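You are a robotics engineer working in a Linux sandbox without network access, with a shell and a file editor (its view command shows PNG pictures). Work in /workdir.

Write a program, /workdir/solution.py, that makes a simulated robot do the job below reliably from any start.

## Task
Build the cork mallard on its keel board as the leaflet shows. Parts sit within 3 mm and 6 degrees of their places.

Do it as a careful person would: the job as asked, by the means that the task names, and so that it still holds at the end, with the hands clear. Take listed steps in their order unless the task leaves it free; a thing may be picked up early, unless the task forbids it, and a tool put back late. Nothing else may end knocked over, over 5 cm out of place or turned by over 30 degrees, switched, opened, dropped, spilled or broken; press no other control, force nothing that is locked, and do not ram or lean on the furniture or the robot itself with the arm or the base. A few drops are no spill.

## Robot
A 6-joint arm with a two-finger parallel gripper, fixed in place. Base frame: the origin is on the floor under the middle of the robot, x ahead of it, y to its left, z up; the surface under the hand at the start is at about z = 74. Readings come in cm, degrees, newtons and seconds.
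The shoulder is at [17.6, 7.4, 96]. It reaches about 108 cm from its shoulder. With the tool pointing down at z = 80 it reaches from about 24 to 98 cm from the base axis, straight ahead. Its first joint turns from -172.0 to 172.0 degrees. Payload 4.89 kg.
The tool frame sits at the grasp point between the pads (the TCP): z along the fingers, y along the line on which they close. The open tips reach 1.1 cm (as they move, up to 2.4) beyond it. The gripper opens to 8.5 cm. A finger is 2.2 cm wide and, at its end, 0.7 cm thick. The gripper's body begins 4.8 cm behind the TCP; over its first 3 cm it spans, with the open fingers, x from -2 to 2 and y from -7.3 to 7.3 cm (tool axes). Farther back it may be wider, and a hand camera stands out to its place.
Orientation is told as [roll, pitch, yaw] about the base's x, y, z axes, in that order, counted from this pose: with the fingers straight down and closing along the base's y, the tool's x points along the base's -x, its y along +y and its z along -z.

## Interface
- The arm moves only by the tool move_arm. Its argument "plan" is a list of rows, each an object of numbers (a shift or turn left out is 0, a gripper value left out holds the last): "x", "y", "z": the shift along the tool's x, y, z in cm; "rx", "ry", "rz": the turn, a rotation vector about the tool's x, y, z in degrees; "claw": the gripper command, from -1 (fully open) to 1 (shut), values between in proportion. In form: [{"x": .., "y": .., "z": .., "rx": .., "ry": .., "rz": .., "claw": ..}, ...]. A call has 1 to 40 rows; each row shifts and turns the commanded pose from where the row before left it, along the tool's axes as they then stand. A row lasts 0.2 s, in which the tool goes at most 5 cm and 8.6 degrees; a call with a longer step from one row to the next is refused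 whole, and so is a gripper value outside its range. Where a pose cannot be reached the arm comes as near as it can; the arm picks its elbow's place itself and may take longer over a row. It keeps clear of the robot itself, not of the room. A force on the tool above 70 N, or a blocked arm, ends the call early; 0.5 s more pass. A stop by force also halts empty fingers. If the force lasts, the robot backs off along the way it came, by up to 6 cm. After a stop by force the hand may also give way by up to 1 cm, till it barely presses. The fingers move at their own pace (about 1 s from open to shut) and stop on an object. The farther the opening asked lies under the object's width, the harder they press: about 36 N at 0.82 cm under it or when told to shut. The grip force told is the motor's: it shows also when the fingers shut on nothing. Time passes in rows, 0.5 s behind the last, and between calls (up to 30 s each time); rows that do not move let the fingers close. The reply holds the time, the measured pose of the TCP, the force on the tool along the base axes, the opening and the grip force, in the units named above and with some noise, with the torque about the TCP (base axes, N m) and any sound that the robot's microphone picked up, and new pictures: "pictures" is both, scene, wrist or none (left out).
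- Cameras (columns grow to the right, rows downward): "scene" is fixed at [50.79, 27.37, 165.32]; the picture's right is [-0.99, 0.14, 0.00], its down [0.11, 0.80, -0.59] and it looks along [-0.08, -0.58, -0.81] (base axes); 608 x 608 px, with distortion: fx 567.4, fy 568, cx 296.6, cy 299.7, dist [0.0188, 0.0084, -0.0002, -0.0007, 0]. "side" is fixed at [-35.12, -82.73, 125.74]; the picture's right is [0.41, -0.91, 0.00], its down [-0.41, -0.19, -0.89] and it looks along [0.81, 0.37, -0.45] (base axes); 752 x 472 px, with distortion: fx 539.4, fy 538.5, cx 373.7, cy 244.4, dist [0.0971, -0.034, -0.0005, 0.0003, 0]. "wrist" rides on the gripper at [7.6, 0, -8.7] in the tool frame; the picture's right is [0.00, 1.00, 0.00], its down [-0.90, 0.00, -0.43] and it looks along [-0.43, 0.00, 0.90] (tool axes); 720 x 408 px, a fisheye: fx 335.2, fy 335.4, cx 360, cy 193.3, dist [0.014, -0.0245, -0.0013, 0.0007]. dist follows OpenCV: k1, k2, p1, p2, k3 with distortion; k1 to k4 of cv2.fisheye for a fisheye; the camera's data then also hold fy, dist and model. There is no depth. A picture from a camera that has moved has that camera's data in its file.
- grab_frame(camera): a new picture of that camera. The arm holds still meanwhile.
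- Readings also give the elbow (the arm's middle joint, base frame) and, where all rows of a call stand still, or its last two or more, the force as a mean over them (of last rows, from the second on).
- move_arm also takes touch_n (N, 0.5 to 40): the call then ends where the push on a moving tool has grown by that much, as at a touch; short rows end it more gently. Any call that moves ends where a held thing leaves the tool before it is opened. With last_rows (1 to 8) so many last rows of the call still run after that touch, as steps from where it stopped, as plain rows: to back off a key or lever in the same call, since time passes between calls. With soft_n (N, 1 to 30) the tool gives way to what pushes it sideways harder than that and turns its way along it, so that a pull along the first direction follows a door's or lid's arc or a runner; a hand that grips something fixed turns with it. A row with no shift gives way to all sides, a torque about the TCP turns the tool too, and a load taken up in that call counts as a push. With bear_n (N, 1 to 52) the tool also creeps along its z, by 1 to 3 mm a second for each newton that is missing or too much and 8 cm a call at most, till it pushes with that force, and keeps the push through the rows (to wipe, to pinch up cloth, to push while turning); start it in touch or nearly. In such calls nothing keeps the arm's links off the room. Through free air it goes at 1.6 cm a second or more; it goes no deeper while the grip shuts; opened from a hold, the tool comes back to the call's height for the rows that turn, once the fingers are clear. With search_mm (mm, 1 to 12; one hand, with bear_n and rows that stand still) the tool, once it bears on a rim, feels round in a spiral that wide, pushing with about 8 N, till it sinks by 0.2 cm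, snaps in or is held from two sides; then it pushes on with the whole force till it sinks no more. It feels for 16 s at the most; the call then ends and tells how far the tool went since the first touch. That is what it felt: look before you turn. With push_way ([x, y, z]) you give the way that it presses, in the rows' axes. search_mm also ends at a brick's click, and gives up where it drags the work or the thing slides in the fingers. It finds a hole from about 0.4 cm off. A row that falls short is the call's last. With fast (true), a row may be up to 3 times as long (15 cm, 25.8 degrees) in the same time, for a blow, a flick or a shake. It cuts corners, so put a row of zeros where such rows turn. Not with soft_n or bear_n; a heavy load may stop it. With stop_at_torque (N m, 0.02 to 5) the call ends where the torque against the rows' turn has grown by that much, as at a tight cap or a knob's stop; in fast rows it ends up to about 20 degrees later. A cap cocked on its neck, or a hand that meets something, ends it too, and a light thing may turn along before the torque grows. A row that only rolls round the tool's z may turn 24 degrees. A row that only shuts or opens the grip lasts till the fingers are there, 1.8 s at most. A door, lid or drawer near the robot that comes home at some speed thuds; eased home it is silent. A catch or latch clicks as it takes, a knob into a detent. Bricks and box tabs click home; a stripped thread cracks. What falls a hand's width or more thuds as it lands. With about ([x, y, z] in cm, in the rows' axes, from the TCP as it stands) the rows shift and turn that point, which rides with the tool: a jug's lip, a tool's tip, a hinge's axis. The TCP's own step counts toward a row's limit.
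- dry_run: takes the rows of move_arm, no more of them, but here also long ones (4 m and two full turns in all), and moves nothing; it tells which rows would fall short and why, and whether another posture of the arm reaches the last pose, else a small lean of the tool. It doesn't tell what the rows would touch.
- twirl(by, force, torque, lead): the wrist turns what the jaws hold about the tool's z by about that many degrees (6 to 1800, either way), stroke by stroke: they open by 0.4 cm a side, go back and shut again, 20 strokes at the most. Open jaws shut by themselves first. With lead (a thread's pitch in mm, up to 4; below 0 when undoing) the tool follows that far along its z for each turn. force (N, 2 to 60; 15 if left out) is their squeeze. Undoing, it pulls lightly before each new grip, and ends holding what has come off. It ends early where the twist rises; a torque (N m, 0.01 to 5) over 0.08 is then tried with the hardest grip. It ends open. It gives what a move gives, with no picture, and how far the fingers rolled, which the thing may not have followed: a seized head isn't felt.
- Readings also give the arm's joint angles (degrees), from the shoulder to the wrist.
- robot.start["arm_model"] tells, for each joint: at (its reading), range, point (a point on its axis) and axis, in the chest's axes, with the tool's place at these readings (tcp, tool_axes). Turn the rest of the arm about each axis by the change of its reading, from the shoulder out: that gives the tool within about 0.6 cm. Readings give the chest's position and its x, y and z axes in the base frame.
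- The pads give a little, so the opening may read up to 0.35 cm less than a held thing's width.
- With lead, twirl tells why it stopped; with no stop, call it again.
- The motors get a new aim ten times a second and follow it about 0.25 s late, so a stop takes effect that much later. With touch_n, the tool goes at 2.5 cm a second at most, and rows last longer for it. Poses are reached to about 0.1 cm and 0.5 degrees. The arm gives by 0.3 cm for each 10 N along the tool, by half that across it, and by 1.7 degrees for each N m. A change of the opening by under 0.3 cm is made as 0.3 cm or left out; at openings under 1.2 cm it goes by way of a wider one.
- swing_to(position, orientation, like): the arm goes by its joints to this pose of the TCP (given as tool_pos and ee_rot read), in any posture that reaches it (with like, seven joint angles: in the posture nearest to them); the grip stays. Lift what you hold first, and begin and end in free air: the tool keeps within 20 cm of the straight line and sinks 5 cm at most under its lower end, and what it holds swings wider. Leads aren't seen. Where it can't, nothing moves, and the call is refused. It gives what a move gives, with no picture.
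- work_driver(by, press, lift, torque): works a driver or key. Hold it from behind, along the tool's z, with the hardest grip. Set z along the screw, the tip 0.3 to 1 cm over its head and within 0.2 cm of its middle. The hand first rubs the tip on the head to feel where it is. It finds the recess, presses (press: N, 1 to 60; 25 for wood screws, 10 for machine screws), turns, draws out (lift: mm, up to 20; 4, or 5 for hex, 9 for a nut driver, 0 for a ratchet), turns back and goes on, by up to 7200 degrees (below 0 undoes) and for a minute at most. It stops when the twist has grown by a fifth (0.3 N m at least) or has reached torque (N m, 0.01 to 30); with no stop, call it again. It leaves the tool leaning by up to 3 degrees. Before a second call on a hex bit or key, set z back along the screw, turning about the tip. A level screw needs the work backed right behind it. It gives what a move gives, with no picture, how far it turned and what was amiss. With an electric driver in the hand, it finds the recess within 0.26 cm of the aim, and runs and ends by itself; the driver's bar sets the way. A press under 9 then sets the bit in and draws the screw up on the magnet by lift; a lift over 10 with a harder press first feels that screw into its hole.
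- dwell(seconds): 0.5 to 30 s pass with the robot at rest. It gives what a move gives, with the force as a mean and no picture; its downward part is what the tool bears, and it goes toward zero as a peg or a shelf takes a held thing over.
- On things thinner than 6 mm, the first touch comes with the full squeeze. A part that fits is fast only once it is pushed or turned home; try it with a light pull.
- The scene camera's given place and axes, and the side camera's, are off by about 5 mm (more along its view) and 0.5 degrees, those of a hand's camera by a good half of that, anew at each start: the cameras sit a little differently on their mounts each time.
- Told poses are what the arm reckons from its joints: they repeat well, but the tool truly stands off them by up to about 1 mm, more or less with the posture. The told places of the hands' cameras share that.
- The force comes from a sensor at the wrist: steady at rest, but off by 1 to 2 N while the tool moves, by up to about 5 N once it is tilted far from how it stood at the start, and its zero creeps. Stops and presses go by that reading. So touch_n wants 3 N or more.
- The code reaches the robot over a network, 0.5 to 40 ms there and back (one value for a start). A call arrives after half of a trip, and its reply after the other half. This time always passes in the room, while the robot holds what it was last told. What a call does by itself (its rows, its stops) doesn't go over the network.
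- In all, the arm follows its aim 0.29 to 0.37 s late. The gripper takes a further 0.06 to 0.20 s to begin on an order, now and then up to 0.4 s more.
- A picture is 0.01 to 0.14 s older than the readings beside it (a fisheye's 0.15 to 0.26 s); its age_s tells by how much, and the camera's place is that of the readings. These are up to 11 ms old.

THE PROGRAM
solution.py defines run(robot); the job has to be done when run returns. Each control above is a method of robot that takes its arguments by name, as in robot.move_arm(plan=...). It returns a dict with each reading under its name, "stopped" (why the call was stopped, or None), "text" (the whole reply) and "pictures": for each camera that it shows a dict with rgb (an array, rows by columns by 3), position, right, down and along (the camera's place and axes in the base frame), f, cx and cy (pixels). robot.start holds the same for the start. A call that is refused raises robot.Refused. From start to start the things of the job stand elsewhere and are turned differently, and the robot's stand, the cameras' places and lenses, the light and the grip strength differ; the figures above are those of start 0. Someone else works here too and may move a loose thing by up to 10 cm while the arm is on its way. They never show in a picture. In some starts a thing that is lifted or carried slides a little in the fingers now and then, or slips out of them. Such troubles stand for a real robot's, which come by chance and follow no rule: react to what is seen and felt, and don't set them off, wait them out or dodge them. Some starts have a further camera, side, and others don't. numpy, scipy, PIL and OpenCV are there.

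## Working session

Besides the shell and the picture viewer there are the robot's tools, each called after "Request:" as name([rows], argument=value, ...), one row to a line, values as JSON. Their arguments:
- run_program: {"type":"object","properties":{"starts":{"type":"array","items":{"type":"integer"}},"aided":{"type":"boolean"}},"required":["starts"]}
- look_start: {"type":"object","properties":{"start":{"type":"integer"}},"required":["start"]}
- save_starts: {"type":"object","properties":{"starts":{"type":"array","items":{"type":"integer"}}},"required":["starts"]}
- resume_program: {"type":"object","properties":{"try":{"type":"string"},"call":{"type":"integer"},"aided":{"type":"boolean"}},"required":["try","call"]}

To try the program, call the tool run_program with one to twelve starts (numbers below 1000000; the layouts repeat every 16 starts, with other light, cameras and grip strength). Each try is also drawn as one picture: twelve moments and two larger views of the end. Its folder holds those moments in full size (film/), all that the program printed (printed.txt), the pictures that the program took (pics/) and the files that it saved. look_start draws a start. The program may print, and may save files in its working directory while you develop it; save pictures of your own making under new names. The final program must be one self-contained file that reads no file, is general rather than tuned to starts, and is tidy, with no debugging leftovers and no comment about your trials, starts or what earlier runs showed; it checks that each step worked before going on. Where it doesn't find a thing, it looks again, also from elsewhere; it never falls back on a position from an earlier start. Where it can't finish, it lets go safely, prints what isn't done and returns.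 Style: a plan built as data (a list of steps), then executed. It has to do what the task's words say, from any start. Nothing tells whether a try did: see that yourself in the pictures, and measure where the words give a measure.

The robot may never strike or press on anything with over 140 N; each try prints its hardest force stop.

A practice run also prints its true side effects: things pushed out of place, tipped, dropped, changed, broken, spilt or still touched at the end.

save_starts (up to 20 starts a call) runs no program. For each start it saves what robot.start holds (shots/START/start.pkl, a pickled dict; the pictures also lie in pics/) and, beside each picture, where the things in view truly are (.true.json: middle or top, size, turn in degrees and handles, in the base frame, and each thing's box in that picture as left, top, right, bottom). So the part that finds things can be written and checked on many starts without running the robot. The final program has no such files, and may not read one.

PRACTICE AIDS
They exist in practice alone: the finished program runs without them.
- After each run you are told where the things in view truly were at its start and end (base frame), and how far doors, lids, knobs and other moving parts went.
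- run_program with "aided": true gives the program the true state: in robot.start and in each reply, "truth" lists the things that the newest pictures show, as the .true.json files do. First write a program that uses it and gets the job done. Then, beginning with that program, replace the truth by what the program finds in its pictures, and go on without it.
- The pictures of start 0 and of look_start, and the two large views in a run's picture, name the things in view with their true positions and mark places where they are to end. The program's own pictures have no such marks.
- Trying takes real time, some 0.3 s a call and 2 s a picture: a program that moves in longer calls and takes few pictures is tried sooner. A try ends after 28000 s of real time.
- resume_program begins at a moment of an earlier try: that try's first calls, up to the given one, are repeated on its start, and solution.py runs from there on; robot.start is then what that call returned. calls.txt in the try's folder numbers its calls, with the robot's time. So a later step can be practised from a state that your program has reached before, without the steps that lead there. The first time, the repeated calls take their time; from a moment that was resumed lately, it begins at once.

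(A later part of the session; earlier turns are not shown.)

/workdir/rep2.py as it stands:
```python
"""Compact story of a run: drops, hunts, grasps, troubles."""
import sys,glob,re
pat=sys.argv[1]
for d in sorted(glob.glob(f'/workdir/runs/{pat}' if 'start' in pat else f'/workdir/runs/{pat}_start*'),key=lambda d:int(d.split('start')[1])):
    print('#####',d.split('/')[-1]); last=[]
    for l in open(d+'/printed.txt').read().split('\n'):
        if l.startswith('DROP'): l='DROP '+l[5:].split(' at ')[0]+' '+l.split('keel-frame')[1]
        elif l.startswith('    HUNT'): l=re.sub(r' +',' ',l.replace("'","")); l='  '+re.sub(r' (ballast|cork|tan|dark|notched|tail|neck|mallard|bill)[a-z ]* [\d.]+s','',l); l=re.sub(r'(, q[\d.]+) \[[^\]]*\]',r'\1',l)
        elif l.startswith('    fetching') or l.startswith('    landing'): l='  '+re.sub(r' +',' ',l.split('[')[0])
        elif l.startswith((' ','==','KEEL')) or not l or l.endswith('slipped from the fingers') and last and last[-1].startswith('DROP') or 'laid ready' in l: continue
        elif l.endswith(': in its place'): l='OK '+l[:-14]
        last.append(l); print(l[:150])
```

```bash
cd /workdir && python rep2.py 012_start10 | head -60; sed -n '/DROP tail/,$p' runs/012_start8/printed.txt | grep -v "stock" | cut -c1-210 | sed -n 14,50p
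```

```text
##### 012_start10
DROP ballast weight row 23/33  [ 4.85 -2.27 11.99]
   HUNT1 low4.1 [q0.86 [ 56.31 -46.3 78.75] yaw-110 tilt2, q0.85 yaw-164 tilt2] o8
   HUNT2 low4.2 [q0.84 [ 56.27 -46.29 78.84] yaw-95 tilt0, q0.84 yaw70 tilt0] o11
OK ballast weight
DROP ballast weight row 10/15  [-2.48 -5.3   3.99]
   HUNT3 low4.1 [q0.90 [ 58.63 -39.25 78.81] yaw-59 tilt2, q0.89 yaw120 tilt2] o26
   HUNT4 low4.2 [q0.92 [ 58.59 -39.24 78.8 ] yaw-82 tilt0, q0.92 yaw-165 tilt0] o29
OK ballast weight
DROP tan cork ring row 21/22  [ 0.2   0.   10.75]
   HUNT5 low4.1 [q0.93 [ 60.09 -44.51 78.93] yaw-135 tilt0, q0.44 yaw44 tilt6] o44
OK tan cork ring
DROP dark cork ring row 17/21  [-2.52  1.09 12.18]
   HUNT6 low-0.2 [q0.91 [ 70.57 -48.23 77.51] yaw-133 tilt33, q0.82 yaw-133 tilt146] o52
   HUNT7 low-0.2 [q0.90 [ 70.54 -48.21 77.57] yaw-133 tilt33, q0.76 yaw-133 tilt146] o55
   fetching_grasp 0.8s cost8.57 lean28 
   landing 0.3s cost2.50 lean0 
   HUNT8 low-0.2 [q0.91 [ 91.06 -22.85 74.66] yaw-121 tilt0, q0.83 yaw-121 tilt180] o62
OK dark cork ring
DROP notched cork ring row 17/21  [ 2.94  0.51 12.18]
   HUNT9 low7.1 [q0.48 [ 57.5 -46.74 83.58] yaw-138 tilt7, q0.29 yaw-138 tilt168] o79
   HUNT10 low7.1 [q0.49 [ 57.48 -46.73 83.56] yaw-138 tilt8, q0.34 yaw-137 tilt158] o82
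OK notched cork ring
DROP tail board row 16/18  [-11.09  -0.    10.8 ]
   HUNT11 low-0.4 [q0.84 [ 77.84 -24.21 74.79] yaw60 tilt131, q0.70 yaw60 tilt49] o98
   HUNT12 low-0.2 [q0.86 [ 77.79 -24.25 74.94] yaw60 tilt131, q0.55 yaw-119 tilt131] o101
   fetching_grasp 2.3s cost15.78 lean41 
   landing 0.6s cost7.33 lean51 
   HUNT13 low-0.1 [q0.85 [ 85.49 -28.24 75.36] yaw-14 tilt3, q0.63 yaw-13 tilt175] o108
OK tail board
DROP cork back row 19/21  [ 0.2   0.   13.05]
   HUNT14 low-0.1 [q0.18 [ 72.79 -65.88 78.05] yaw-150 tilt144, q0.11 yaw23 tilt120] o124
OK cork back
DROP neck collar row 11/20  [ 2.9  -8.02 11.77]
   HUNT15 low1.2 [q0.28 [ 77.91 -57.6 76.56] yaw-7 tilt34, q0.27 yaw69 tilt38] o132
   HUNT16 low-0.1 [q0.79 [ 39.71 -32.89 74.28] yaw178 tilt1, q0.77 yaw-12 tilt1] o137
OK neck collar
DROP mallard head row 16/21  [ 9.2   2.2  14.28]
   HUNT17 low-0.2 [q0.84 [ 69.03 -61.14 75.63] yaw-44 tilt89, q0.56 yaw119 tilt104] o153
   HUNT18 low-0.1 [q0.77 [ 68.91 -61.13 75.81] yaw-44 tilt87, q0.51 yaw-46 tilt87] o156
   fetching_grasp 1.0s cost16.08 lean31 
   landing 0.7s cost5.55 lean57 
   HUNT19 low-0.1 [q0.82 [ 54.91 -64.91 76.81] yaw-33 tilt0, q0.58 yaw147 tilt10] o163
OK mallard head
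DROP bill row 20/22  [15.43 -0.03 13.33]
   HUNT20 low-0.0 [q0.84 [ 49.06 -54.65 74.79] yaw51 tilt2, q0.64 yaw50 tilt177] o179
bill: its seat isn't felt
   landing 1.1s cost1.91 lean19 
bill: its seat isn't felt
   landing 0.4s cost0.54 lean0 
bill: its seat isn't felt
   landing 0.4s cost0.56 lean0 
bill: its seat isn't felt
   landing 0.4s cost0.56 lean1 
bill: its seat isn't felt
   landing 0.4s cost0.51 lean1 
bill: its seat isn't felt
   landing 0.4s cost0.61 lean2 
bill: its seat isn't felt
   landing 0.4s cost0.54 lean1 
      m 12 t578 [45.34, -32.31, 86.75] [0.4, 0.0, -60.3] d[ 0.03 -0.04 -0.05] [ 0.2 -0.3 -0.3] F[0.3 0.4 0.6] w8.5   
      m 12 t582 [45.33, -32.29, 86.77] [0.1, -0.3, 30.0] d[ 0.02 -0.02 -0.03] [ 0.2 -0.2  0. ] F[ 0.1 -0.1  0.4] w8.5   
    HUNT12 tail board 2.5s low-0.0 ['q0.95 [ 45.28 -32.33  76.77] yaw-67 tilt17', 'q0.67 [ 45.05 -31.78  74.87] yaw-67 tilt163'] o101
    fitting_grasp 0.0s cost0.62 lean1 [ 44.52 -30.53  78.35] grip [-5.42  0.    2.43] [-25.1   0.  178.2]
      m  2 t588 [45.33, -32.29, 86.77] [0.1, -0.3, 29.9] d[ 0.02 -0.02 -0.03] [ 0.2 -0.2 -0.1] F[ 0.24 -0.06  0.31] w5.23   
      m 12 t591 [44.65, -30.59, 82.33] [-0.2, -1.1, 112.6] d[ 0.09  0.03 -0.02] [-0.1 -0.3 -0.4] F[-0.3 -0.1  0.5] w5.23   
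      m  9 t594 [44.61, -30.51, 78.31] [-0.2, -1.1, 112.6] d[ 0.09  0.02 -0.04] [-0.1 -0.3 -0.4] F[0.  0.  0.9] w5.23 {'touch_n': 6}  
      m  2 t595 [44.61, -30.5, 78.32] [-0.2, -1.1, 112.6] d[ 0.09  0.03 -0.03] [-0.1 -0.3 -0.4] F[ 0.21 -0.05  0.84] w3.59   
    measu s0.96/0.96 change [ 0.02 -0.07 -0.04] [-0.6  0.4  0.6] bias [0. 0. 0.] [0. 0. 0.] o104
    gauge s0.96/0.96 change [ 0.02 -0.07 -0.04] [-0.6  0.4  0.6] bias [0. 0. 0.] [0. 0. 0.] o105
      m 20 t601 [62.72, -35.04, 87.96] [-0.9, 15.4, 44.7] d[ 0.01 -0.09  0.08] [ 0.2 -0.4 -0.3] F[ 0.6  0.1 -0.5] w3.59   
    measu s0.96/0.96 change [-0.01 -0.08  0.01] [-0.  -0.1 -0. ] seat [0.02 0.11 3.19] [ 0.1  0.6 -0.3] o106
      m  4 t604 [62.69, -35.04, 87.11] [-0.9, 15.4, 44.7] d[-0.02 -0.09  0.04] [ 0.2 -0.4 -0.3] F[ 0.2  0.5 -0.3] w3.59 {'touch_n': 6}  
      m  2 t605 [62.67, -34.96, 87.1] [-0.7, 16.4, 45.1] d[ 0.01 -0.15  0.08] [-0.1 -0.1 -0.3] F[ 0.5  0.7 -0.6] w3.59 {'touch_n': 6}  
      m  2 t606 [62.69, -34.85, 87.0] [-0.8, 15.9, 45.1] d[ 0.05 -0.1   0.02] [-0.1 -0.1 -0.2] F[ 0.4  0.6 -0.7] w3.59 {'touch_n': 6}  
      m  2 t607 [62.59, -34.92, 87.11] [-0.8, 15.9, 45.1] d[-0.01 -0.11  0.07] [-0.1 -0.2 -0.1] F[ 0.7  0.8 -0.7] w3.59 {'touch_n': 6}  
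      m  9 t610 [62.65, -34.88, 86.08] [-0.8, 15.9, 45.1] d[ 0.05 -0.07  0.1 ] [-0.1 -0.2 -0.1] F[1.5 1.2 1.5] w3.59 {'touch_n': 5}  
    measu s0.95/0.95 change [0.01 0.02 0.05] [0. 0. 0.] seat [ 0.01 -0.04  1.31] [0.1 0.  0.1] o107
      m  5 t612 [62.67, -34.88, 86.04] [-0.8, 16.0, 45.0] d[ 0.07 -0.07  1.02] [-0.1 -0.1 -0.2] F[0.8 0.2 0.6] w3.59 {'touch_n': 6} stopped in row 3: the force on the tool changed by as much a 
      m 19 t613 [62.67, -34.88, 86.04] [-0.8, 16.0, 45.0] d[ 0.07 -0.07  1.78] [-0.1 -0.1 -0.2] F[ 0.4 -0.1  0.6] w3.59 {'touch_n': 4} stopped in row 4: the force on the tool changed by as much a 
    measu s0.95/0.95 change [0.01 0.01 0.  ] [-0.  0. -0.] seat [-0.   -0.03  1.28] [ 0.  0. -0.] o108
      m  2 t616 [62.66, -34.9, 86.21] [-0.8, 15.9, 45.1] d[ 0.06 -0.09 -0.03] [-0.1 -0.2 -0.1] F[ 0.1  0.5 -0.6] w3.59   
      m  5 t617 [62.67, -34.9, 86.04] [-0.8, 16.0, 45.0] d[ 0.07 -0.09  0.9 ] [-0.1 -0.1 -0.2] F[ 0.2 -0.1  0.4] w3.59 {'touch_n': 6} stopped in row 4: the force on the tool changed by as much a 
      m 19 t618 [62.67, -34.9, 86.04] [-0.8, 16.0, 45.0] d[ 0.07 -0.09  1.79] [-0.1 -0.1 -0.2] F[ 0.2 -0.1  0.4] w3.59 {'touch_n': 4} stopped in row 4: the force on the tool changed by as much a 
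    measu s0.95/0.95 change [-0.02  0.01 -0.  ] [-0.  0. -0.] seat [-0.01 -0.03  1.28] [0. 0. 0.] o109
      m  2 t620 [62.64, -34.87, 86.22] [-0.8, 15.9, 45.1] d[ 0.04 -0.06 -0.02] [-0.1 -0.2 -0.1] F[ 0.1  0.3 -0.8] w3.59   
      m  2 t622 [62.7, -34.96, 86.22] [-0.8, 16.0, 45.0] d[ 0.06 -0.1  -0.02] [-0.2 -0.1 -0.1] F[-0.3  0.9 -0.4] w3.59 {'touch_n': 6}  
      m  5 t623 [62.7, -34.96, 86.06] [-0.8, 16.0, 45.0] d[ 0.06 -0.1   0.94] [-0.2 -0.1 -0.1] F[0.1 0.4 0.5] w3.59 {'touch_n': 6} stopped in row 4: the force on the tool changed by as much a 
      m 20 t624 [62.7, -34.96, 86.06] [-0.8, 16.0, 45.0] d[ 0.06 -0.1   1.81] [-0.2 -0.1 -0.1] F[0.1 0.1 0.3] w3.59 {'touch_n': 4} stopped in row 4: the force on the tool changed by as much a 
    measu s0.95/0.95 change [-0.    0.02  0.  ] [ 0.  -0.1  0.1] seat [0.02 0.02 1.28] [0.1 0.1 0. ] o110
      m  2 t626 [62.69, -34.93, 86.23] [-0.8, 15.9, 45.1] d[ 0.05 -0.07 -0.03] [-0.1 -0.2  0. ] F[ 0.3  0.5 -0.9] w3.59   
      m  2 t628 [62.71, -34.93, 86.25] [-0.8, 15.9, 44.7] d[ 0.07 -0.07 -0.01] [-0.1 -0.2 -0.4] F[ 0.25  0.51 -0.67] w4.56   
      m  4 t629 [63.73, -33.72, 92.02] [-0.8, 15.9, 44.7] d[-0.04 -0.08 -0.01] [-0.1 -0.2 -0.4] F[ 0.4  0.4 -0.8] w4.56   
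      m  2 t631 [63.74, -33.72, 92.02] [-0.8, 15.9, 44.7] d[-0.03 -0.08 -0.01] [-0.1 -0.2 -0.4] F[ 0.41  0.32 -0.71] w8.5   
    refine tail board q0.27 colour0.28 mid[ 0.11 -0.1   0.  ] [ 0.11 -0.11  0.  ] [ 0.   0.  -0.2] o111
    refine tail board q0.88 colour0.87 mid[ 0.05 -0.04  0.86] [-0.04 -0.05  0.68] [ 1.6  3.3 -1. ] o112
tail board: it isn't seen in its place
```

```bash
cd /workdir && ls && wc -l src/*.py && cat mk.sh && cat src/j_build.py
```

```text
ba.py
cam.py
col.py
dev.py
drop.py
ed.py
g1.py
h1.py
hz.py
lab.py
lib0.py
load.py
m.py
m1.py
m2.py
m3.py
m4.py
m5.py
meas.py
mk.sh
mont.py
mount0.npy
old
pics
proto.py
rep.py
rep2.py
runs
shapefit.py
shots
solution.py
src
start0
survey.py
t1.py
t2.py
t3.py
t4.py
t5.py
v
  510 src/a_vision.py
  244 src/b_parts.py
  136 src/d_find.py
  138 src/e_arm.py
  164 src/f_bench.py
   90 src/f_hunt.py
   36 src/g_plan.py
  179 src/h_choose.py
  172 src/i_work.py
  301 src/j_build.py
 1970 total
#!/bin/sh
cd /workdir && cat src/[a-z]_*.py "$@" > solution.py && python -c "import solution" && wc -l solution.py


# ---------------------------------------------------------------- building

class Builder(Worker):
    """Carries out the steps of a plan."""

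    TRIES = 20
    SLIDING = (0.05, 0.03, 0.12, 0.5, 1.5, 0.5)  # how freely a part shifts and turns in the fingers, in the tool's axes
    # Small sideways shifts to try in turn where a hole doesn't take its pin.
    NUDGES = [(0, 0), (0, 0), (-0.13, 0), (0, 0.13), (0, -0.13), (0.13, 0), (-0.18, 0.18), (0.18, -0.18),
              (-0.18, -0.18), (0.18, 0.18)]

    def __init__(self, robot, plan):
        super().__init__(robot, [step.kind for step in plan])
        self.failed = []
        self.duck_in_doubt = False

    def persist(self, name, action, tries):
        """Repeat an action till it runs through without trouble; False if it never does."""
        for _ in range(tries):
            try:
                action()
                return True
            except (Trouble, self.robot.Refused) as trouble:
                print(f"{name}: {trouble}")
        return False

    def carry_out(self, plan):
        """Do the steps in their order, and return those that are left undone."""
        left = list(plan)
        if self.persist("finding the kit", self.get_bearings, 3):
            while left and self.persist(left[0].kind.name, lambda: self.fit(left[0]), self.TRIES):
                print(f"{left.pop(0).kind.name}: in its place")
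        if self.load and not self.persist("letting go", lambda: self.load and self.set_down(left[0]), 3):
            self.persist("letting go", self.lower_and_let_go, 1)
        self.persist("clearing away", self.stand_clear, 2)
        return left

    def chooser(self, step, *movable):
        return Chooser(self.arm, self.bench, step, movable, self.failed)

    def fit(self, step):
        """One try at a step, from finding the part to seeing it in its place."""
        if self.load:
            self.set_down(step)
        if self.duck_in_doubt:
            self.check_duck()
            self.duck_in_doubt = False
        part = self.locate(step)
        if not self.sits(part, step):
            chooser = self.chooser(step, part)
            grasp = chooser.fitting_grasp(part)
            if not grasp:
                self.pick(chooser.fetching_grasp(part) or self.chooser(step, *self.bench.loose).fetching_grasp(part))
                self.set_down(step)
                raise Trouble("it had to be laid ready first")
            self.pick(grasp)
            self.insert(step)
            self.let_go()
            self.arm.set_opening(FULL_OPENING)
            seen = self.seek_at_seat(self.finder([self.arm.view()]), part.kind, self.nearest_seat(part, step))
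            if not self.sits(seen, step):
                part.quality = 0.0
                raise Trouble("it isn't seen in its place")
            part.place = seen.place
        seat = self.nearest_seat(part, step)
        part.place = seat @ flat(0, 0, 0, yaw_of(inverse(seat) @ part.place))
        self.bench.add_to_duck(part)

    def seek_at_seat(self, finder, kind, seat):
        """The part as it shows at its seat: lying level there, unless the pictures clearly tell otherwise."""
        level = finder.refine(kind, seat, (0.15, 0.15, 0, 0, 0, 2))
        free = finder.refine(kind, level.place, (0.3, 0.3, 0.3, 2, 2, 3))
        return level if level.quality > 0.75 * free.quality else free

    def nearest_seat(self, part, step):
        return min(self.bench.seats(step), key=lambda seat: norm(turn_of(inverse(seat) @ part.place)))

    def sits(self, part, step):
        seat = self.nearest_seat(part, step)
        turn = turn_of(inverse(seat) @ part.place) * (1, 1, part.kind is not WEIGHT)
        return part.quality > 0.35 and norm(part.middle - apply(seat, part.kind.shape.middle)) < 0.28 and norm(turn) < 5

    # ---- finding the part

    def locate(self, step):
        """A part for the step, measured from close by; it may have been moved since it was last seen."""
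        bench, kind = self.bench, step.kind
        for _ in range(3):
            guess = bench.next_part(kind)
            if guess is None or guess.lost:
                guess = self.search_for(step, guess)
            if self.sits(guess, step):
                return guess
            guess.quality = 0.0
            chooser = self.chooser(step, guess)
            grasp = bench.stands_flat(guess) and (chooser.fitting_grasp(guess) or chooser.fetching_grasp(guess))
            if grasp:
                finder = self.finder([self.look_from(backed_off(grasp.tool, LOOK_BACK))])
                finds = finder.search(kind, bench.top, cells_near(guess.middle, 12), most=2)
                finds.append(finder.refine(kind, bench.set_flat(guess), (1, 1, 0, 0, 0, 8)))
            else:
                views = self.look_round(guess.middle, 7 + 0.6 * kind.shape.radius)
                finds = Hunt(kind, views, self.mount, bench).search(cells_near(guess.middle, 3 + kind.shape.radius), guess)
            finds = best_first(finds, 0.45)
            bench.take_in(finds)
            for part in finds:
                if part in bench.loose and norm(part.middle - guess.middle) < 2.5:
                    return part
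        raise Trouble("it wasn't found where it seemed to be")

    def search_for(self, step, lost):
        """Seek a part that may lie any way: round where it was lost, then over the whole table."""
        bench, kind = self.bench, step.kind
        for spots in [None] * bool(lost) + self.SURVEYS:
            if spots:
                views, cells = self.survey(bench.built[0].middle, spots), distances_from(bench.cells) < 5
            else:
                views, cells = self.look_round(bench.ground_below(lost.middle) + EZ, 18), cells_near(lost.middle, 25)
            self.take_stock(views, but=kind)
            seated = self.seek_at_seat(self.finder(views), kind, bench.seats(step)[0])
            bench.take_in(best_first([seated, *Hunt(kind, views, self.mount, bench).search(cells)], 0.3))
            part = bench.next_part(kind)
            if part and not part.lost:
                return next((thing for thing in bench.loose if thing.kind is kind and self.sits(thing, step)), part)
        raise Trouble("it wasn't found")

    # ---- taking and leaving

    def pick(self, grasp):
        if not grasp:
            raise Trouble("there is no room to take it")
        arm, part = self.arm, grasp.load.part
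        arm.set_opening(grasp.load.width + GRIP_PLAY)
        self.failed.append(grasp.tool)
        self.travel(backed_off(grasp.tool, APPROACH))
        arrived = self.move(grasp.tool, step=0.5, touch_n=6)
        if arrived:
            arm.set_opening(0)
        if not arrived or abs(arm.opening - grasp.load.width) > min(0.7, grasp.load.width / 2):
            part.quality = 0.0
            arm.set_opening(grasp.load.width + GRIP_PLAY)
            self.withdraw()
            raise Trouble("the fingers didn't close on it" if arrived else "the fingers met something")
        self.failed.pop()
        self.load = grasp.load._replace(hold=inverse(arm.tool) @ part.place, width=arm.opening)
        self.gauge_load()

    def load_view(self):
        view = self.arm.view()
        self.watch_load()
        return view

    def fit_load(self, view, spread, slide=(0, 0, 0), swing=0.0, **options):
        """Fit the load to the view, beginning with that slide and swing from where it is thought to be."""
        load = self.load
        pivot = view.tool @ pose((0, 0, tip_reach(load.width) - load.depth))
        start = Thing(load.part.kind, pivot @ pose(slide, swing * EY) @ inverse(pivot) @ view.tool @ load.hold)
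        screens = higher_than(start, self.bench.built)
        return fit_shape(start.kind.shape, start.place, [view], self.mount, spread, pivot, screens, **options)

    def gauge_load(self):
        """Measure the load as it was gripped. If it stands on the table its tilt is known, and that shows by how
        much later pictures of it will be off."""
        part, view = self.load.part, self.load_view()
        if self.bench.stands_flat(part):
            fit = fit_shape(part.kind.shape, part.place, [view], self.mount, (0.2, 0.2, 0, 0, 0, 3), pose(view.tool[:3, 3]))
            if fit.score > 0.5:
                self.load = self.load._replace(hold=inverse(view.tool) @ fit.place)
                self.load = self.load._replace(bias=inverse(fit.place) @ self.fit_load(view, self.SLIDING).place)
                return
        self.measure_load(view, (0.3, 0.3, 0.3, 4, 4, 4))

    def measure_load(self, view=None, spread=SLIDING):
        """See whether and how the load has slid in the fingers."""
        view = view or self.load_view()
        fit = self.fit_load(view, spread)
        if fit.score < 0.6:
            others = [self.fit_load(view, spread, (x, 0, z), swing) for x, z in ((0, 0), (0, 0.4), (-0.4, 0), (0.4, 0))
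                      for swing in (0, -5, 5, -11, 11)]
            fit = max([fit] + [other for other in others if other.score > fit.score + 0.08], key=lambda one: one.score)
        if fit.score < 0.35:
            raise Trouble("it can't be made out in the fingers")
        self.load = self.load._replace(hold=inverse(view.tool) @ fit.place @ inverse(self.load.bias))

    def let_go(self, distance=LOOK_BACK):
        load, self.load = self.load, None
        load.part.place = self.arm.tool @ load.hold
        self.arm.set_opening(self.arm.opening + RELEASE_PLAY)
        self.withdraw(distance)

    def set_down(self, step):
        """Put the load down on the table, as ready for its step as its hold allows."""
        part = self.load.part
        landing = self.chooser(step, part).landing(self.load)
        if not landing:
            self.lower_and_let_go()
            return
        self.failed.append(landing.tool)
        self.travel(shifted(landing.tool, APPROACH * EZ))
        self.failed.pop()
        self.move(shifted(landing.tool, EZ), step=1.0, touch_n=6)
        self.move(landing.tool, step=0.25, touch_n=4)
        self.let_go(leeway(part.kind))
        if not self.bench.stands_flat(part):
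            part.place, part.quality = landing.place, 0.0

    def lower_and_let_go(self):
        """Leave the load on whatever is below it."""
        part, arm = self.load.part, self.arm
        self.move(shifted(arm.aim, -EZ * max(self.room().height(arm.aim, arm.opening, self.load), 0)), step=0.3, touch_n=4)
        self.let_go()
        part.quality = 0.0

    def stand_clear(self):
        height = self.bench.top + self.SURVEY_HEIGHT - self.arm.aim[2, 3]
        self.travel(self.arm.within_reach(shifted(self.arm.aim, EZ * max(height, 0))))

    # ---- fitting

    def insert(self, step):
        """Ease the load onto its pins, one after the other, and on to its seat."""
        seat = self.nearest_seat(Thing(step.kind, self.held), step)
        first = step.holes[0]
        if not self.is_threaded(step, seat, first):
            seat = self.chooser(step, self.load.part).best_seat(self.load)
            if seat is None:
                raise Trouble("it can't be fitted as it is held")
            self.travel(seat @ pose(-(first.mouth + HOVER) * step.way) @ inverse(self.load.hold))
            self.measure_load()
        try:
            for hole in step.holes:
                if not self.is_threaded(step, seat, hole):
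                    seat = self.thread(step, seat, hole)
            self.push_home(step, seat)
        except Trouble:
            if self.load:
                self.duck_in_doubt = True
                self.advance(step, seat, first.at, first.mouth + HOVER, step=0.5)
            raise

    @property
    def held(self):
        return self.arm.tool @ self.load.hold

    def offset(self, step, seat, point):
        """How far that point of the load is from where it belongs: along its way, and across it."""
        miss = point - apply(inverse(seat) @ self.held, point)
        return miss @ step.way, norm(np.cross(miss, step.way))

    def is_threaded(self, step, seat, hole):
        along, across = self.offset(step, seat, hole.at)
        return -0.6 < along < hole.mouth - 0.3 and across < 0.5

    def advance(self, job, seat, point, distance, **options):
        """Move along the way till that point is so far from its seat; False if it touched something."""
        way = seat[:3, :3] @ job.way
        return self.move(shifted(self.arm.aim, (self.offset(job, seat, point)[0] - distance) * way), **options)

    def line_up(self, step, seat, point):
        """Turn and shift the load across its way till it is in line with the seat; that point keeps its distance."""
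        if not self.chooser(step, self.load.part).can_fit(self.load):
            raise Trouble("it has slid too far in the fingers")
        wanted = seat @ pose(-self.offset(step, seat, point)[0] * step.way)
        for _ in range(3):
            if (max(self.offset(step, seat, hole.at)[1] for hole in step.holes) < 0.06
                    and norm(turn_of(inverse(seat) @ self.held)) < 1):
                break
            self.move(wanted @ inverse(self.held) @ self.arm.aim, step=0.3, touch_n=6)

    def thread(self, step, seat, hole):
        """Get the hole just onto its pin; returns the seat as it was felt."""
        for nudge in self.NUDGES:
            tried = seat @ pose(nudge[0] * np.cross(step.way, EY) + nudge[1] * EY)
            self.advance(step, tried, hole.at, hole.mouth + 0.5, step=0.3, touch_n=6)
            self.line_up(step, tried, hole.at)
            self.advance(step, tried, hole.at, hole.mouth - 0.55, step=0.15, touch_n=5)
            self.measure_load()
            if self.is_threaded(step, tried, hole):
                return tried
        raise Trouble("it doesn't go onto its pin")

    def push_home(self, step, seat):
        """Push the threaded load on till it is felt to rest; it may hang on its pins at first."""
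        point = np.mean([hole.at for hole in step.holes], 0)
        for _ in range(3):
            self.advance(step, seat, point, 0.35, step=0.3, touch_n=6)
            if self.advance(step, seat, point, -0.5, step=0.1, touch_n=4):
                raise Trouble("its seat isn't felt")
            self.measure_load()
            left = self.offset(step, seat, point)[0]
            if left < 0.22:
                return
            self.advance(step, seat, point, left + 0.2, step=0.3)
            self.line_up(step, seat, point)


def run(robot):
    left = Builder(robot, PLAN).carry_out(PLAN)
    print("Not fitted: " + ", ".join(step.kind.name for step in left) if left else "The mallard is built.")
```

```bash
cd /workdir && cat src/i_work.py
```

```text
# ---------------------------------------------------------------- moving about and looking

class Trouble(Exception):
    """A try at something went wrong."""


class Worker:
    """Moves the hand clear of things, looks about, and keeps the bench's list up to date."""

    SURVEY_HEIGHT = 32.0
    # Places to look from (ahead, to the left, heading), counted from the keel board as seen from the base.
    SURVEYS = [[(-10, 25, -12), (-10, 0, 0), (-10, -25, 12)], [(4, -30, 70), (2, 0, 150), (4, 30, -70), (-24, 0, 0)]]
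    WIDE_REACHES = (24, 16, 10, 6, 4, 3, 2, 2)

    def __init__(self, robot, kinds):
        self.robot = robot
        self.arm = Arm(robot)
        self.bench = Bench(kinds)
        self.mount = np.zeros(6)
        self.load = None

    def room(self):
        return Room(self.arm, self.bench, [self.load.part] if self.load else [])

    def move(self, *targets, **options):
        """As Arm.move, and watching that the load stays in the fingers."""
        arrived = self.arm.move(*targets, **options)
        self.watch_load()
        return arrived

    def watch_load(self):
        stop = self.arm.reading["stopped"] or ""
        if self.load and (self.arm.opening < self.load.width / 2 or "left the tool" in stop):
            self.load.part.place, self.load.part.quality = self.arm.tool @ self.load.hold, 0.0
            self.load = None
            raise Trouble("it slipped from the fingers")

    def travel(self, target):
        step = 3.0 if self.load else 4.5
        if not self.move(*self.room().route(self.arm.aim, target, self.arm.opening, self.load, step), step=step):
            raise Trouble("the arm was stopped on its way")
        self.arm.trim()

    def withdraw(self, distance=LOOK_BACK):
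        """Draw the hand back along its fingers."""
        self.move(self.arm.within_reach(backed_off(self.arm.aim, distance)), step=2.0)

    def look_from(self, tool):
        self.travel(tool)
        self.arm.set_opening(FULL_OPENING)
        return self.arm.view()

    def look_round(self, point, distance, count=3):
        """Views of a point from up to 'count' sides."""
        arm, room, views = self.arm, self.room(), []
        sideways = unit(np.cross(point - arm.base, EZ))
        spots = [(pose(point, lean * sideways) @ hand_at(0, 0, distance + farther, heading), lean / 15 + farther / 4)
                 for farther in (0, 5, 10, 15) for lean in (0, 15, 30, 45) for heading in range(0, 360, 30)]
        spots = [(tool, cost + 5 * self.bench.hidden([point], apply(tool, HAND_CAMERA)))
                 for tool, cost in spots if arm.reaches(tool)]
        for _ in range(count):
            for tool, _ in sorted(spots, key=lambda spot: spot[1] + arm.turning(spot[0]) / 360):
                if (all(norm(apply(tool, HAND_CAMERA) - view.told[:3, 3]) > 10 for view in views)
                        and room.gap(tool, FULL_OPENING) > 1.2 and room.height(tool, FULL_OPENING) > 3):
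                    views.append(self.look_from(tool))
                    break
        if not views:
            raise Trouble("there is no room to look at it")
        return views

    def survey(self, centre, spots):
        """Views of the whole table from above everything on it."""
        outward = np.degrees(np.arctan2(centre[1], centre[0]))
        frame = flat(*centre[:2], self.bench.top + self.SURVEY_HEIGHT, outward)
        tools = [self.arm.within_reach(frame @ hand_at(x, y, 0, heading)) for x, y, heading in spots]
        if norm(tools[0][:3, 3] - self.arm.aim[:3, 3]) > norm(tools[-1][:3, 3] - self.arm.aim[:3, 3]):
            tools.reverse()
        return [self.look_from(tool) for tool in tools if self.arm.reaches(tool)]

    def finder(self, views):
        return Finder(views, self.mount, self.bench.standing)

    def take_stock(self, views, but=None):
        """Note the parts that stand upright on the table in these views."""
        bench, finder = self.bench, self.finder(views)
        cells = distances_from(bench.cells) < 8
        bench.take_in(best_first([thing for kind in dict.fromkeys(bench.wanted) if kind is not but
                                  for thing in finder.search(kind, bench.top, cells)], 0.35))

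    def get_bearings(self):
        """Find the table, the leaflet, the keel board and the parts."""
        bench = self.bench
        finder = Finder([View(self.robot.grab_frame(camera="scene")["pictures"]["scene"])], self.mount)
        cells = finder.table_cells(bench.top)
        self.place_leaflet(finder, cells)
        keel = self.seek_keel(finder, cells)
        centre = keel[:3, 3] if keel is not None else MAP[cells].mean(0) if cells.any() else self.arm.aim[:3, 3]
        self.move(shifted(self.arm.aim, EZ * max(bench.top + self.SURVEY_HEIGHT - self.arm.aim[2, 3], 0)))
        views = []
        for spots in self.SURVEYS:
            views += self.survey(centre, spots)
            finder = Finder(views, self.mount)
            bench.cells = finder.table_cells(bench.top)
            self.place_leaflet(finder, bench.cells)
            keel = self.seek_keel(finder, bench.cells)
            if keel is not None:
                self.stand_keel(keel)
                views += self.measure_keel(keel)
                self.place_leaflet(Finder(views, self.mount), bench.cells)
                self.take_stock(views)
                return
        raise Trouble("the keel board wasn't found")

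    def place_leaflet(self, finder, cells):
        """Find the leaflet, whose stand the arm has to keep clear of, or measure it anew."""
        if self.bench.leaflet:
            finds = [finder.refine(LEAFLET, self.bench.leaflet[0].place, (2, 2, 0, 0, 0, 3), reaches=self.WIDE_REACHES)]
        else:
            finds = finder.search(LEAFLET, self.bench.top + LEAFLET.shape.low[2], distances_from(cells) < 20, most=4)
        if finds and finds[0].quality > 0.4:
            self.bench.leaflet = [Thing(STAND, finds[0].place)]

    def seek_keel(self, finder, cells):
        finds = finder.search(KEEL, self.bench.top + KEEL_HEIGHT + KEEL.shape.low[2], cells)
        return finds[0].place if finds and finds[0].quality > 0.3 else None

    def stand_keel(self, place):
        self.bench.built = [Thing(CRADLE, place), Thing(KEEL, place)]

    def measure_keel(self, keel):
        """Measure the keel board by sight and by touch, and with it how the hand camera is mounted."""
        arm = self.arm
        tools = [next((tool for tool in keel @ hand_at(x, 0, z, heading) @ spins((0, 20, -20)) if arm.reaches(tool)), None)
                 for x, z, heading in ((3, 12, 0), (0, 13, 90), (-3, 12, 180), (0, 13, 270))]
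        views = [self.look_from(tool) for tool in sorted((tool for tool in tools if tool is not None), key=arm.roll)]
        fit = fit_shape(KEEL.shape, keel, views, self.mount, (1, 1, 1, 0, 0, 3), reaches=self.WIDE_REACHES, mount_spread=0.5)
        if fit.score < 0.6:
            raise Trouble("the keel board wasn't where it was seen")
        keel = fit.place
        self.stand_keel(keel)
        touch = min(keel @ hand_at(np.mean(PEG_XS), 0, tip_reach(0), 0) @ spins((180, 0)), key=lambda tool: not arm.reaches(tool))
        self.travel(backed_off(touch, 10))
        arm.set_opening(0)
        self.move(backed_off(touch, 2.5), step=2.0)
        touched = not self.move(backed_off(touch, -1.5), step=0.2, touch_n=4)
        rise = arm.tool[2, 3] - tip_reach(arm.opening) - keel[2, 3]
        self.move(backed_off(touch, 3.5), backed_off(touch, 3.5) @ pose(-2 * EX))
        if not touched or abs(rise) > 1.2:
            raise Trouble("the keel board wasn't felt where it was seen")
        views.append(arm.view())
        fit = fit_shape(KEEL.shape, shifted(keel, rise * EZ), views, fit.mount, (1, 1, 0, 0, 0, 3),
                        reaches=self.WIDE_REACHES[1:], mount_spread=1.0)
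        self.mount, self.bench.top = fit.mount, fit.place[2, 3] - KEEL_HEIGHT
        self.stand_keel(fit.place)
        return views

    def check_duck(self):
        """Measure the uppermost large part of the duck anew, and follow the duck if it has shifted."""
        bench = self.bench
        anchor = [thing for thing in bench.built if thing.kind.shape.radius > 10][-1]
        finder = Finder(self.look_round(anchor.place[:3, 3], 13), self.mount, bench.built[bench.built.index(anchor) + 1:])
        finds = [finder.refine(anchor.kind, anchor.place, (1, 1, 0, 0, 0, 3), reaches=self.WIDE_REACHES[1:])]
        if finds[0].quality < 0.35:
            finds = finder.search(anchor.kind, anchor.heights.min(), cells_near(anchor.middle, 15))
        if not finds or finds[0].quality < 0.35:
            raise Trouble("the duck isn't as it was left")
        if mismatch(anchor.kind, anchor.place, finds[0].place) > 0.2:
            change = finds[0].place @ inverse(anchor.place)
            for thing in bench.built:
                thing.place = change @ thing.place
```

```bash
cd /workdir && cat src/g_plan.py src/h_choose.py
```

```text
# ---------------------------------------------------------------- the plan

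class Hole(NamedTuple):
    """A hole (or tenon) of a part, and the distance from the seat at which it meets its pin (or socket)."""
    at: tuple
    mouth: float


class Step(NamedTuple):
    """Fit a part: its seat on an earlier part, the way it goes there, and its holes in the order that they engage."""
    kind: Kind
    onto: Kind
    seat: tuple
    way: np.ndarray
    holes: list


def onto_pins(kind, x, z, *pins):
    return Step(kind, KEEL, (x, 0, z), -EZ, [Hole((pin_x - x, 0, 0), top - z) for pin_x, top in pins])


POST, DOWEL = (POST_X, POST_TOP), (DOWEL_X, DOWEL_TOP)
PLAN = [
    onto_pins(WEIGHT, PEG_XS[0], 0, (PEG_XS[0], PEG_TOP)),
    onto_pins(WEIGHT, PEG_XS[1], 0, (PEG_XS[1], PEG_TOP)),
    onto_pins(TAN_RING, 0, 0, POST, DOWEL),
    onto_pins(DARK_RING, 0, 1.75, POST, DOWEL),
    onto_pins(NOTCHED_RING, 0, 3.48, POST, DOWEL),
    onto_pins(TAIL, DOWEL_X, 4.18, DOWEL),
    onto_pins(BACK, 0, 5.17, POST, DOWEL),
    onto_pins(COLLAR, POST_X, 6.05, POST),
    onto_pins(HEAD, POST_X, 6.96, POST),
    Step(BILL, HEAD, (3.42, 0, 2.57), -EX, [Hole((-1.5, 0, 0.876), 1.5)]),
]


# ---------------------------------------------------------------- choosing grips and places to set things down

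GRIP_PLAY = 1.6  # how much wider than a part the fingers open to take it
RELEASE_PLAY = 1.0
APPROACH = 4.0
LOOK_BACK = 6.0  # how far behind a grip the hand stands to look at the part
HOVER = 1.3  # how far before its first pin a part is held and measured
MOST_LEAN = 56.0


class Grasp(NamedTuple):
    tool: np.ndarray
    load: Load
    cost: float


class Landing(NamedTuple):
    """How to let go of a part: the tool's pose, and how the part will then lie."""
    tool: np.ndarray
    place: np.ndarray
    cost: float


def grasps_of(part, grips, table, pitches, rolls=(0,), slides=(0,)):
    """The ways to take the part that keep the hand off the table; the more natural ones cost less."""
    turn, pitch, roll, slide, share = np.array(list(itertools.product(
        part.kind.turns, pitches, rolls, slides, (1, 0.6)))).T
    found = []
    for number, grip in enumerate(grips):
        reach = np.column_stack([slide, 0 * slide, share * grip.depth - tip_reach(grip.width)])
        tools = part.place @ spins(turn) @ grip.frame @ spins(pitch, EY) @ spins(roll, EX) @ pose(reach)
        lean = angle_between(tools[:, :3, 2], -EZ)
        costs = lean / 15 + np.minimum(np.abs(pitch), 20) / 30 + np.abs(roll) / 4 + 3 * np.abs(slide) + 3 * (1 - share)
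        costs += 4 * np.abs(tools[:, 2, 1]) + 0.25 * min(number, 3)
        lowest = np.minimum(lowest_of_hand(tools, grip.width), lowest_of_hand(tools, grip.width + GRIP_PLAY))
        lift = np.maximum(table + 0.12 - lowest, 0)
        tools, costs = pose(np.outer(lift, EZ)) @ tools, costs + 5 * lift
        usable = (lean < MOST_LEAN) & (lift < np.minimum(0.8, 0.1 + lean / 60))
        found += [Grasp(tool, Load(part, inverse(tool) @ part.place, grip.width, depth), cost)
                  for tool, depth, cost in zip(tools[usable], share[usable] * grip.depth, costs[usable])]
    return found


def landings_of(load):
    """The ways to set the load down over the origin, the best first: upright, or else more so than it lay."""
    kind, tool = load.part.kind, inverse(load.hold)
    found = []
    for rest in kind.rests:
        tilt, to_plumb = angle_between(rest[:3, 2], EZ), turn_between((rest @ tool)[:3, 2], -EZ)
        corners = apply(rest, kind.shape.corners)
        most = kind.rights_from if tilt < 1 else min(kind.rights_from, 20)
        for slant in np.unique(np.minimum(np.linspace(0, most, 5), norm(to_plumb))):
            lean = norm(to_plumb) - slant
            if lean > MOST_LEAN + 8:
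                continue
            tipping = pose(turn=slant * unit(to_plumb))
            heel = corners[(corners @ tipping[2, :3]).argmin()]
            held = shifted(tipping @ rest @ tool, heel * (1, 1, 0) - apply(tipping, heel))
            drop = max(0.15 - lowest_of_hand(held, load.width + RELEASE_PLAY), 0)
            cost = lean / 15 + max(lean - 50, 0) / 10 + slant / 12 + 3 * drop
            if tilt > 1:
                cost += 2 + tilt / 10 + 6 * (tilt > load.part.tilt - 25)
            if drop < 0.8:
                found.append(Landing(shifted(held, drop * EZ), rest, cost))
    return sorted(found, key=lambda landing: landing.cost)


def leeway(kind):
    """How far the hand draws back from a part that may fall over onto it."""
    return max(kind.shape.radius, LOOK_BACK)


def cheapest(options, added_cost):
    """The option that costs least with the added cost; None if that is endless."""
    best, least = None, np.inf
    for option in sorted(options, key=lambda option: option.cost):
        if option.cost >= least:
            break
        cost = option.cost + added_cost(option)
        if cost < least:
            best, least = option, cost
    return best


class Chooser:
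    """Weighs the ways to handle the part of a step, with the things as they now lie."""

    def __init__(self, arm, bench, step, movable, failed):
        """The hand may touch the 'movable' things; 'failed' lists its poses that came to nothing."""
        self.arm, self.bench, self.step, self.failed = arm, bench, step, failed
        self.room = Room(arm, bench, movable)

    def repeats(self, tool):
        return sum(norm(other[:3, 3] - tool[:3, 3]) < 1.2 and norm(turn_of(inverse(other) @ tool)) < 20
                   for other in self.failed)

    def least_gap(self, tools, opening):
        """The hand's room at these poses; below zero if one is out of reach."""
        if not all(self.arm.reaches(tool) for tool in tools):
            return -1.0
        return min(self.room.gap(tool, opening) for tool in tools)

    def taking_cost(self, grasp):
        tools = [backed_off(grasp.tool, distance) for distance in (0, 2, APPROACH, LOOK_BACK)]
        gap = self.least_gap(tools, grasp.load.width + GRIP_PLAY)
        if gap < 0.05:
            return np.inf
        return 4 * max(0.7 - gap, 0) + 2 * self.repeats(grasp.tool) + self.arm.turning(grasp.tool) / 1800

    def seats(self, load):
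        """The seats at which the load, held as it is, can be fitted."""
        for seat in self.bench.seats(self.step):
            tool = seat @ inverse(load.hold)
            hover = shifted(tool, -(self.step.holes[0].mouth + HOVER) * seat[:3, :3] @ self.step.way)
            if (angle_between(tool[:3, 2], -EZ) < 30
                    and self.least_gap([tool, hover, backed_off(tool, 2)], load.width + RELEASE_PLAY) > 0.05):
                yield seat

    def can_fit(self, load):
        return any(True for _ in self.seats(load))

    def best_seat(self, load):
        """The seat at which the fingers close across the duck and the camera sees the load best, or None."""
        def cost(seat):
            tool = seat @ inverse(load.hold)
            hidden = self.bench.hidden(apply(seat, load.part.kind.marks), apply(tool, HAND_CAMERA))
            return abs(tool[:3, 1] @ self.bench.built[0].place[:3, 0]) + 3 * hidden + self.arm.turning(tool) / 1800

        return min(self.seats(load), key=cost, default=None)

    def fitting_grasp(self, part):
        """A grasp by which the part can be taken from where it lies and fitted, or None."""
        def added_cost(grasp):
            cost = self.taking_cost(grasp)
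            return cost if cost < np.inf and self.can_fit(grasp.load) else np.inf

        grasps = grasps_of(part, part.kind.grips, self.bench.top, (0, -8, 8, -16, 16), slides=(0, -0.5, 0.5))
        return cheapest(grasps, added_cost)

    def fetching_grasp(self, part):
        """A grasp by which the part can be moved and set more upright, or None."""
        def added_cost(grasp):
            clear = gap_to_boxes(hand_boxes(grasp.load.width + RELEASE_PLAY), apply(grasp.load.hold, part.kind.shape.skin))
            return self.taking_cost(grasp) if clear else np.inf

        grips = [*part.kind.grips, *part.kind.spare_grips]
        grasps = grasps_of(part, grips, self.bench.top, range(-180, 180, 9), rolls=(0, -8, 8, -15, 15))
        return cheapest([grasp._replace(cost=grasp.cost + landings[0].cost)
                         for grasp in grasps if (landings := landings_of(grasp.load))], added_cost)

    def landing(self, load):
        """Where and how to set the load down: on a free patch of the table, and so that it can then be fitted."""
        kind = load.part.kind
        free = np.minimum(distances_from(cells_of(self.room.points)), distances_from(~self.bench.cells) - 2)
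        spots = at_height(MAP[::4, ::4][free[::4, ::4] > 3], self.bench.top)
        distances = np.linalg.norm(spots - self.arm.aim[:3, 3], axis=1)
        options = []
        for landing in landings_of(load)[:4]:
            for spin in spins(range(0, 360, 30)):
                outline = apply(spin @ landing.place, np.concatenate([kind.shape.corners, kind.marks]))
                gaps = free[map_index(spots[:, None] + outline)].min(1)
                turning = abs(wrap(yaw_of(spin @ landing.tool) - yaw_of(self.arm.aim)))
                costs = landing.cost + distances / 40 + np.maximum(6 - gaps, 0) / 3 + turning / 900
                options += [Landing(frame @ landing.tool, frame @ landing.place, cost)
                            for frame, cost in zip(pose(spots[gaps > 1.5]) @ spin, costs[gaps > 1.5])]

        def has_room(landing):
            tools = [landing.tool, shifted(landing.tool, APPROACH * EZ), backed_off(landing.tool, leeway(kind))]
            return (self.arm.spare(landing.tool) > 5 and not self.repeats(landing.tool)
                    and self.least_gap(tools, load.width + GRIP_PLAY) > 1)

        def serves(landing):
            part = Thing(kind, landing.place)
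            return not self.bench.stands_flat(part) or self.fitting_grasp(part)

        roomy = list(itertools.islice(filter(has_room, sorted(options, key=lambda landing: landing.cost)), 60))
        return next(itertools.chain(filter(serves, roomy), roomy), None)
```

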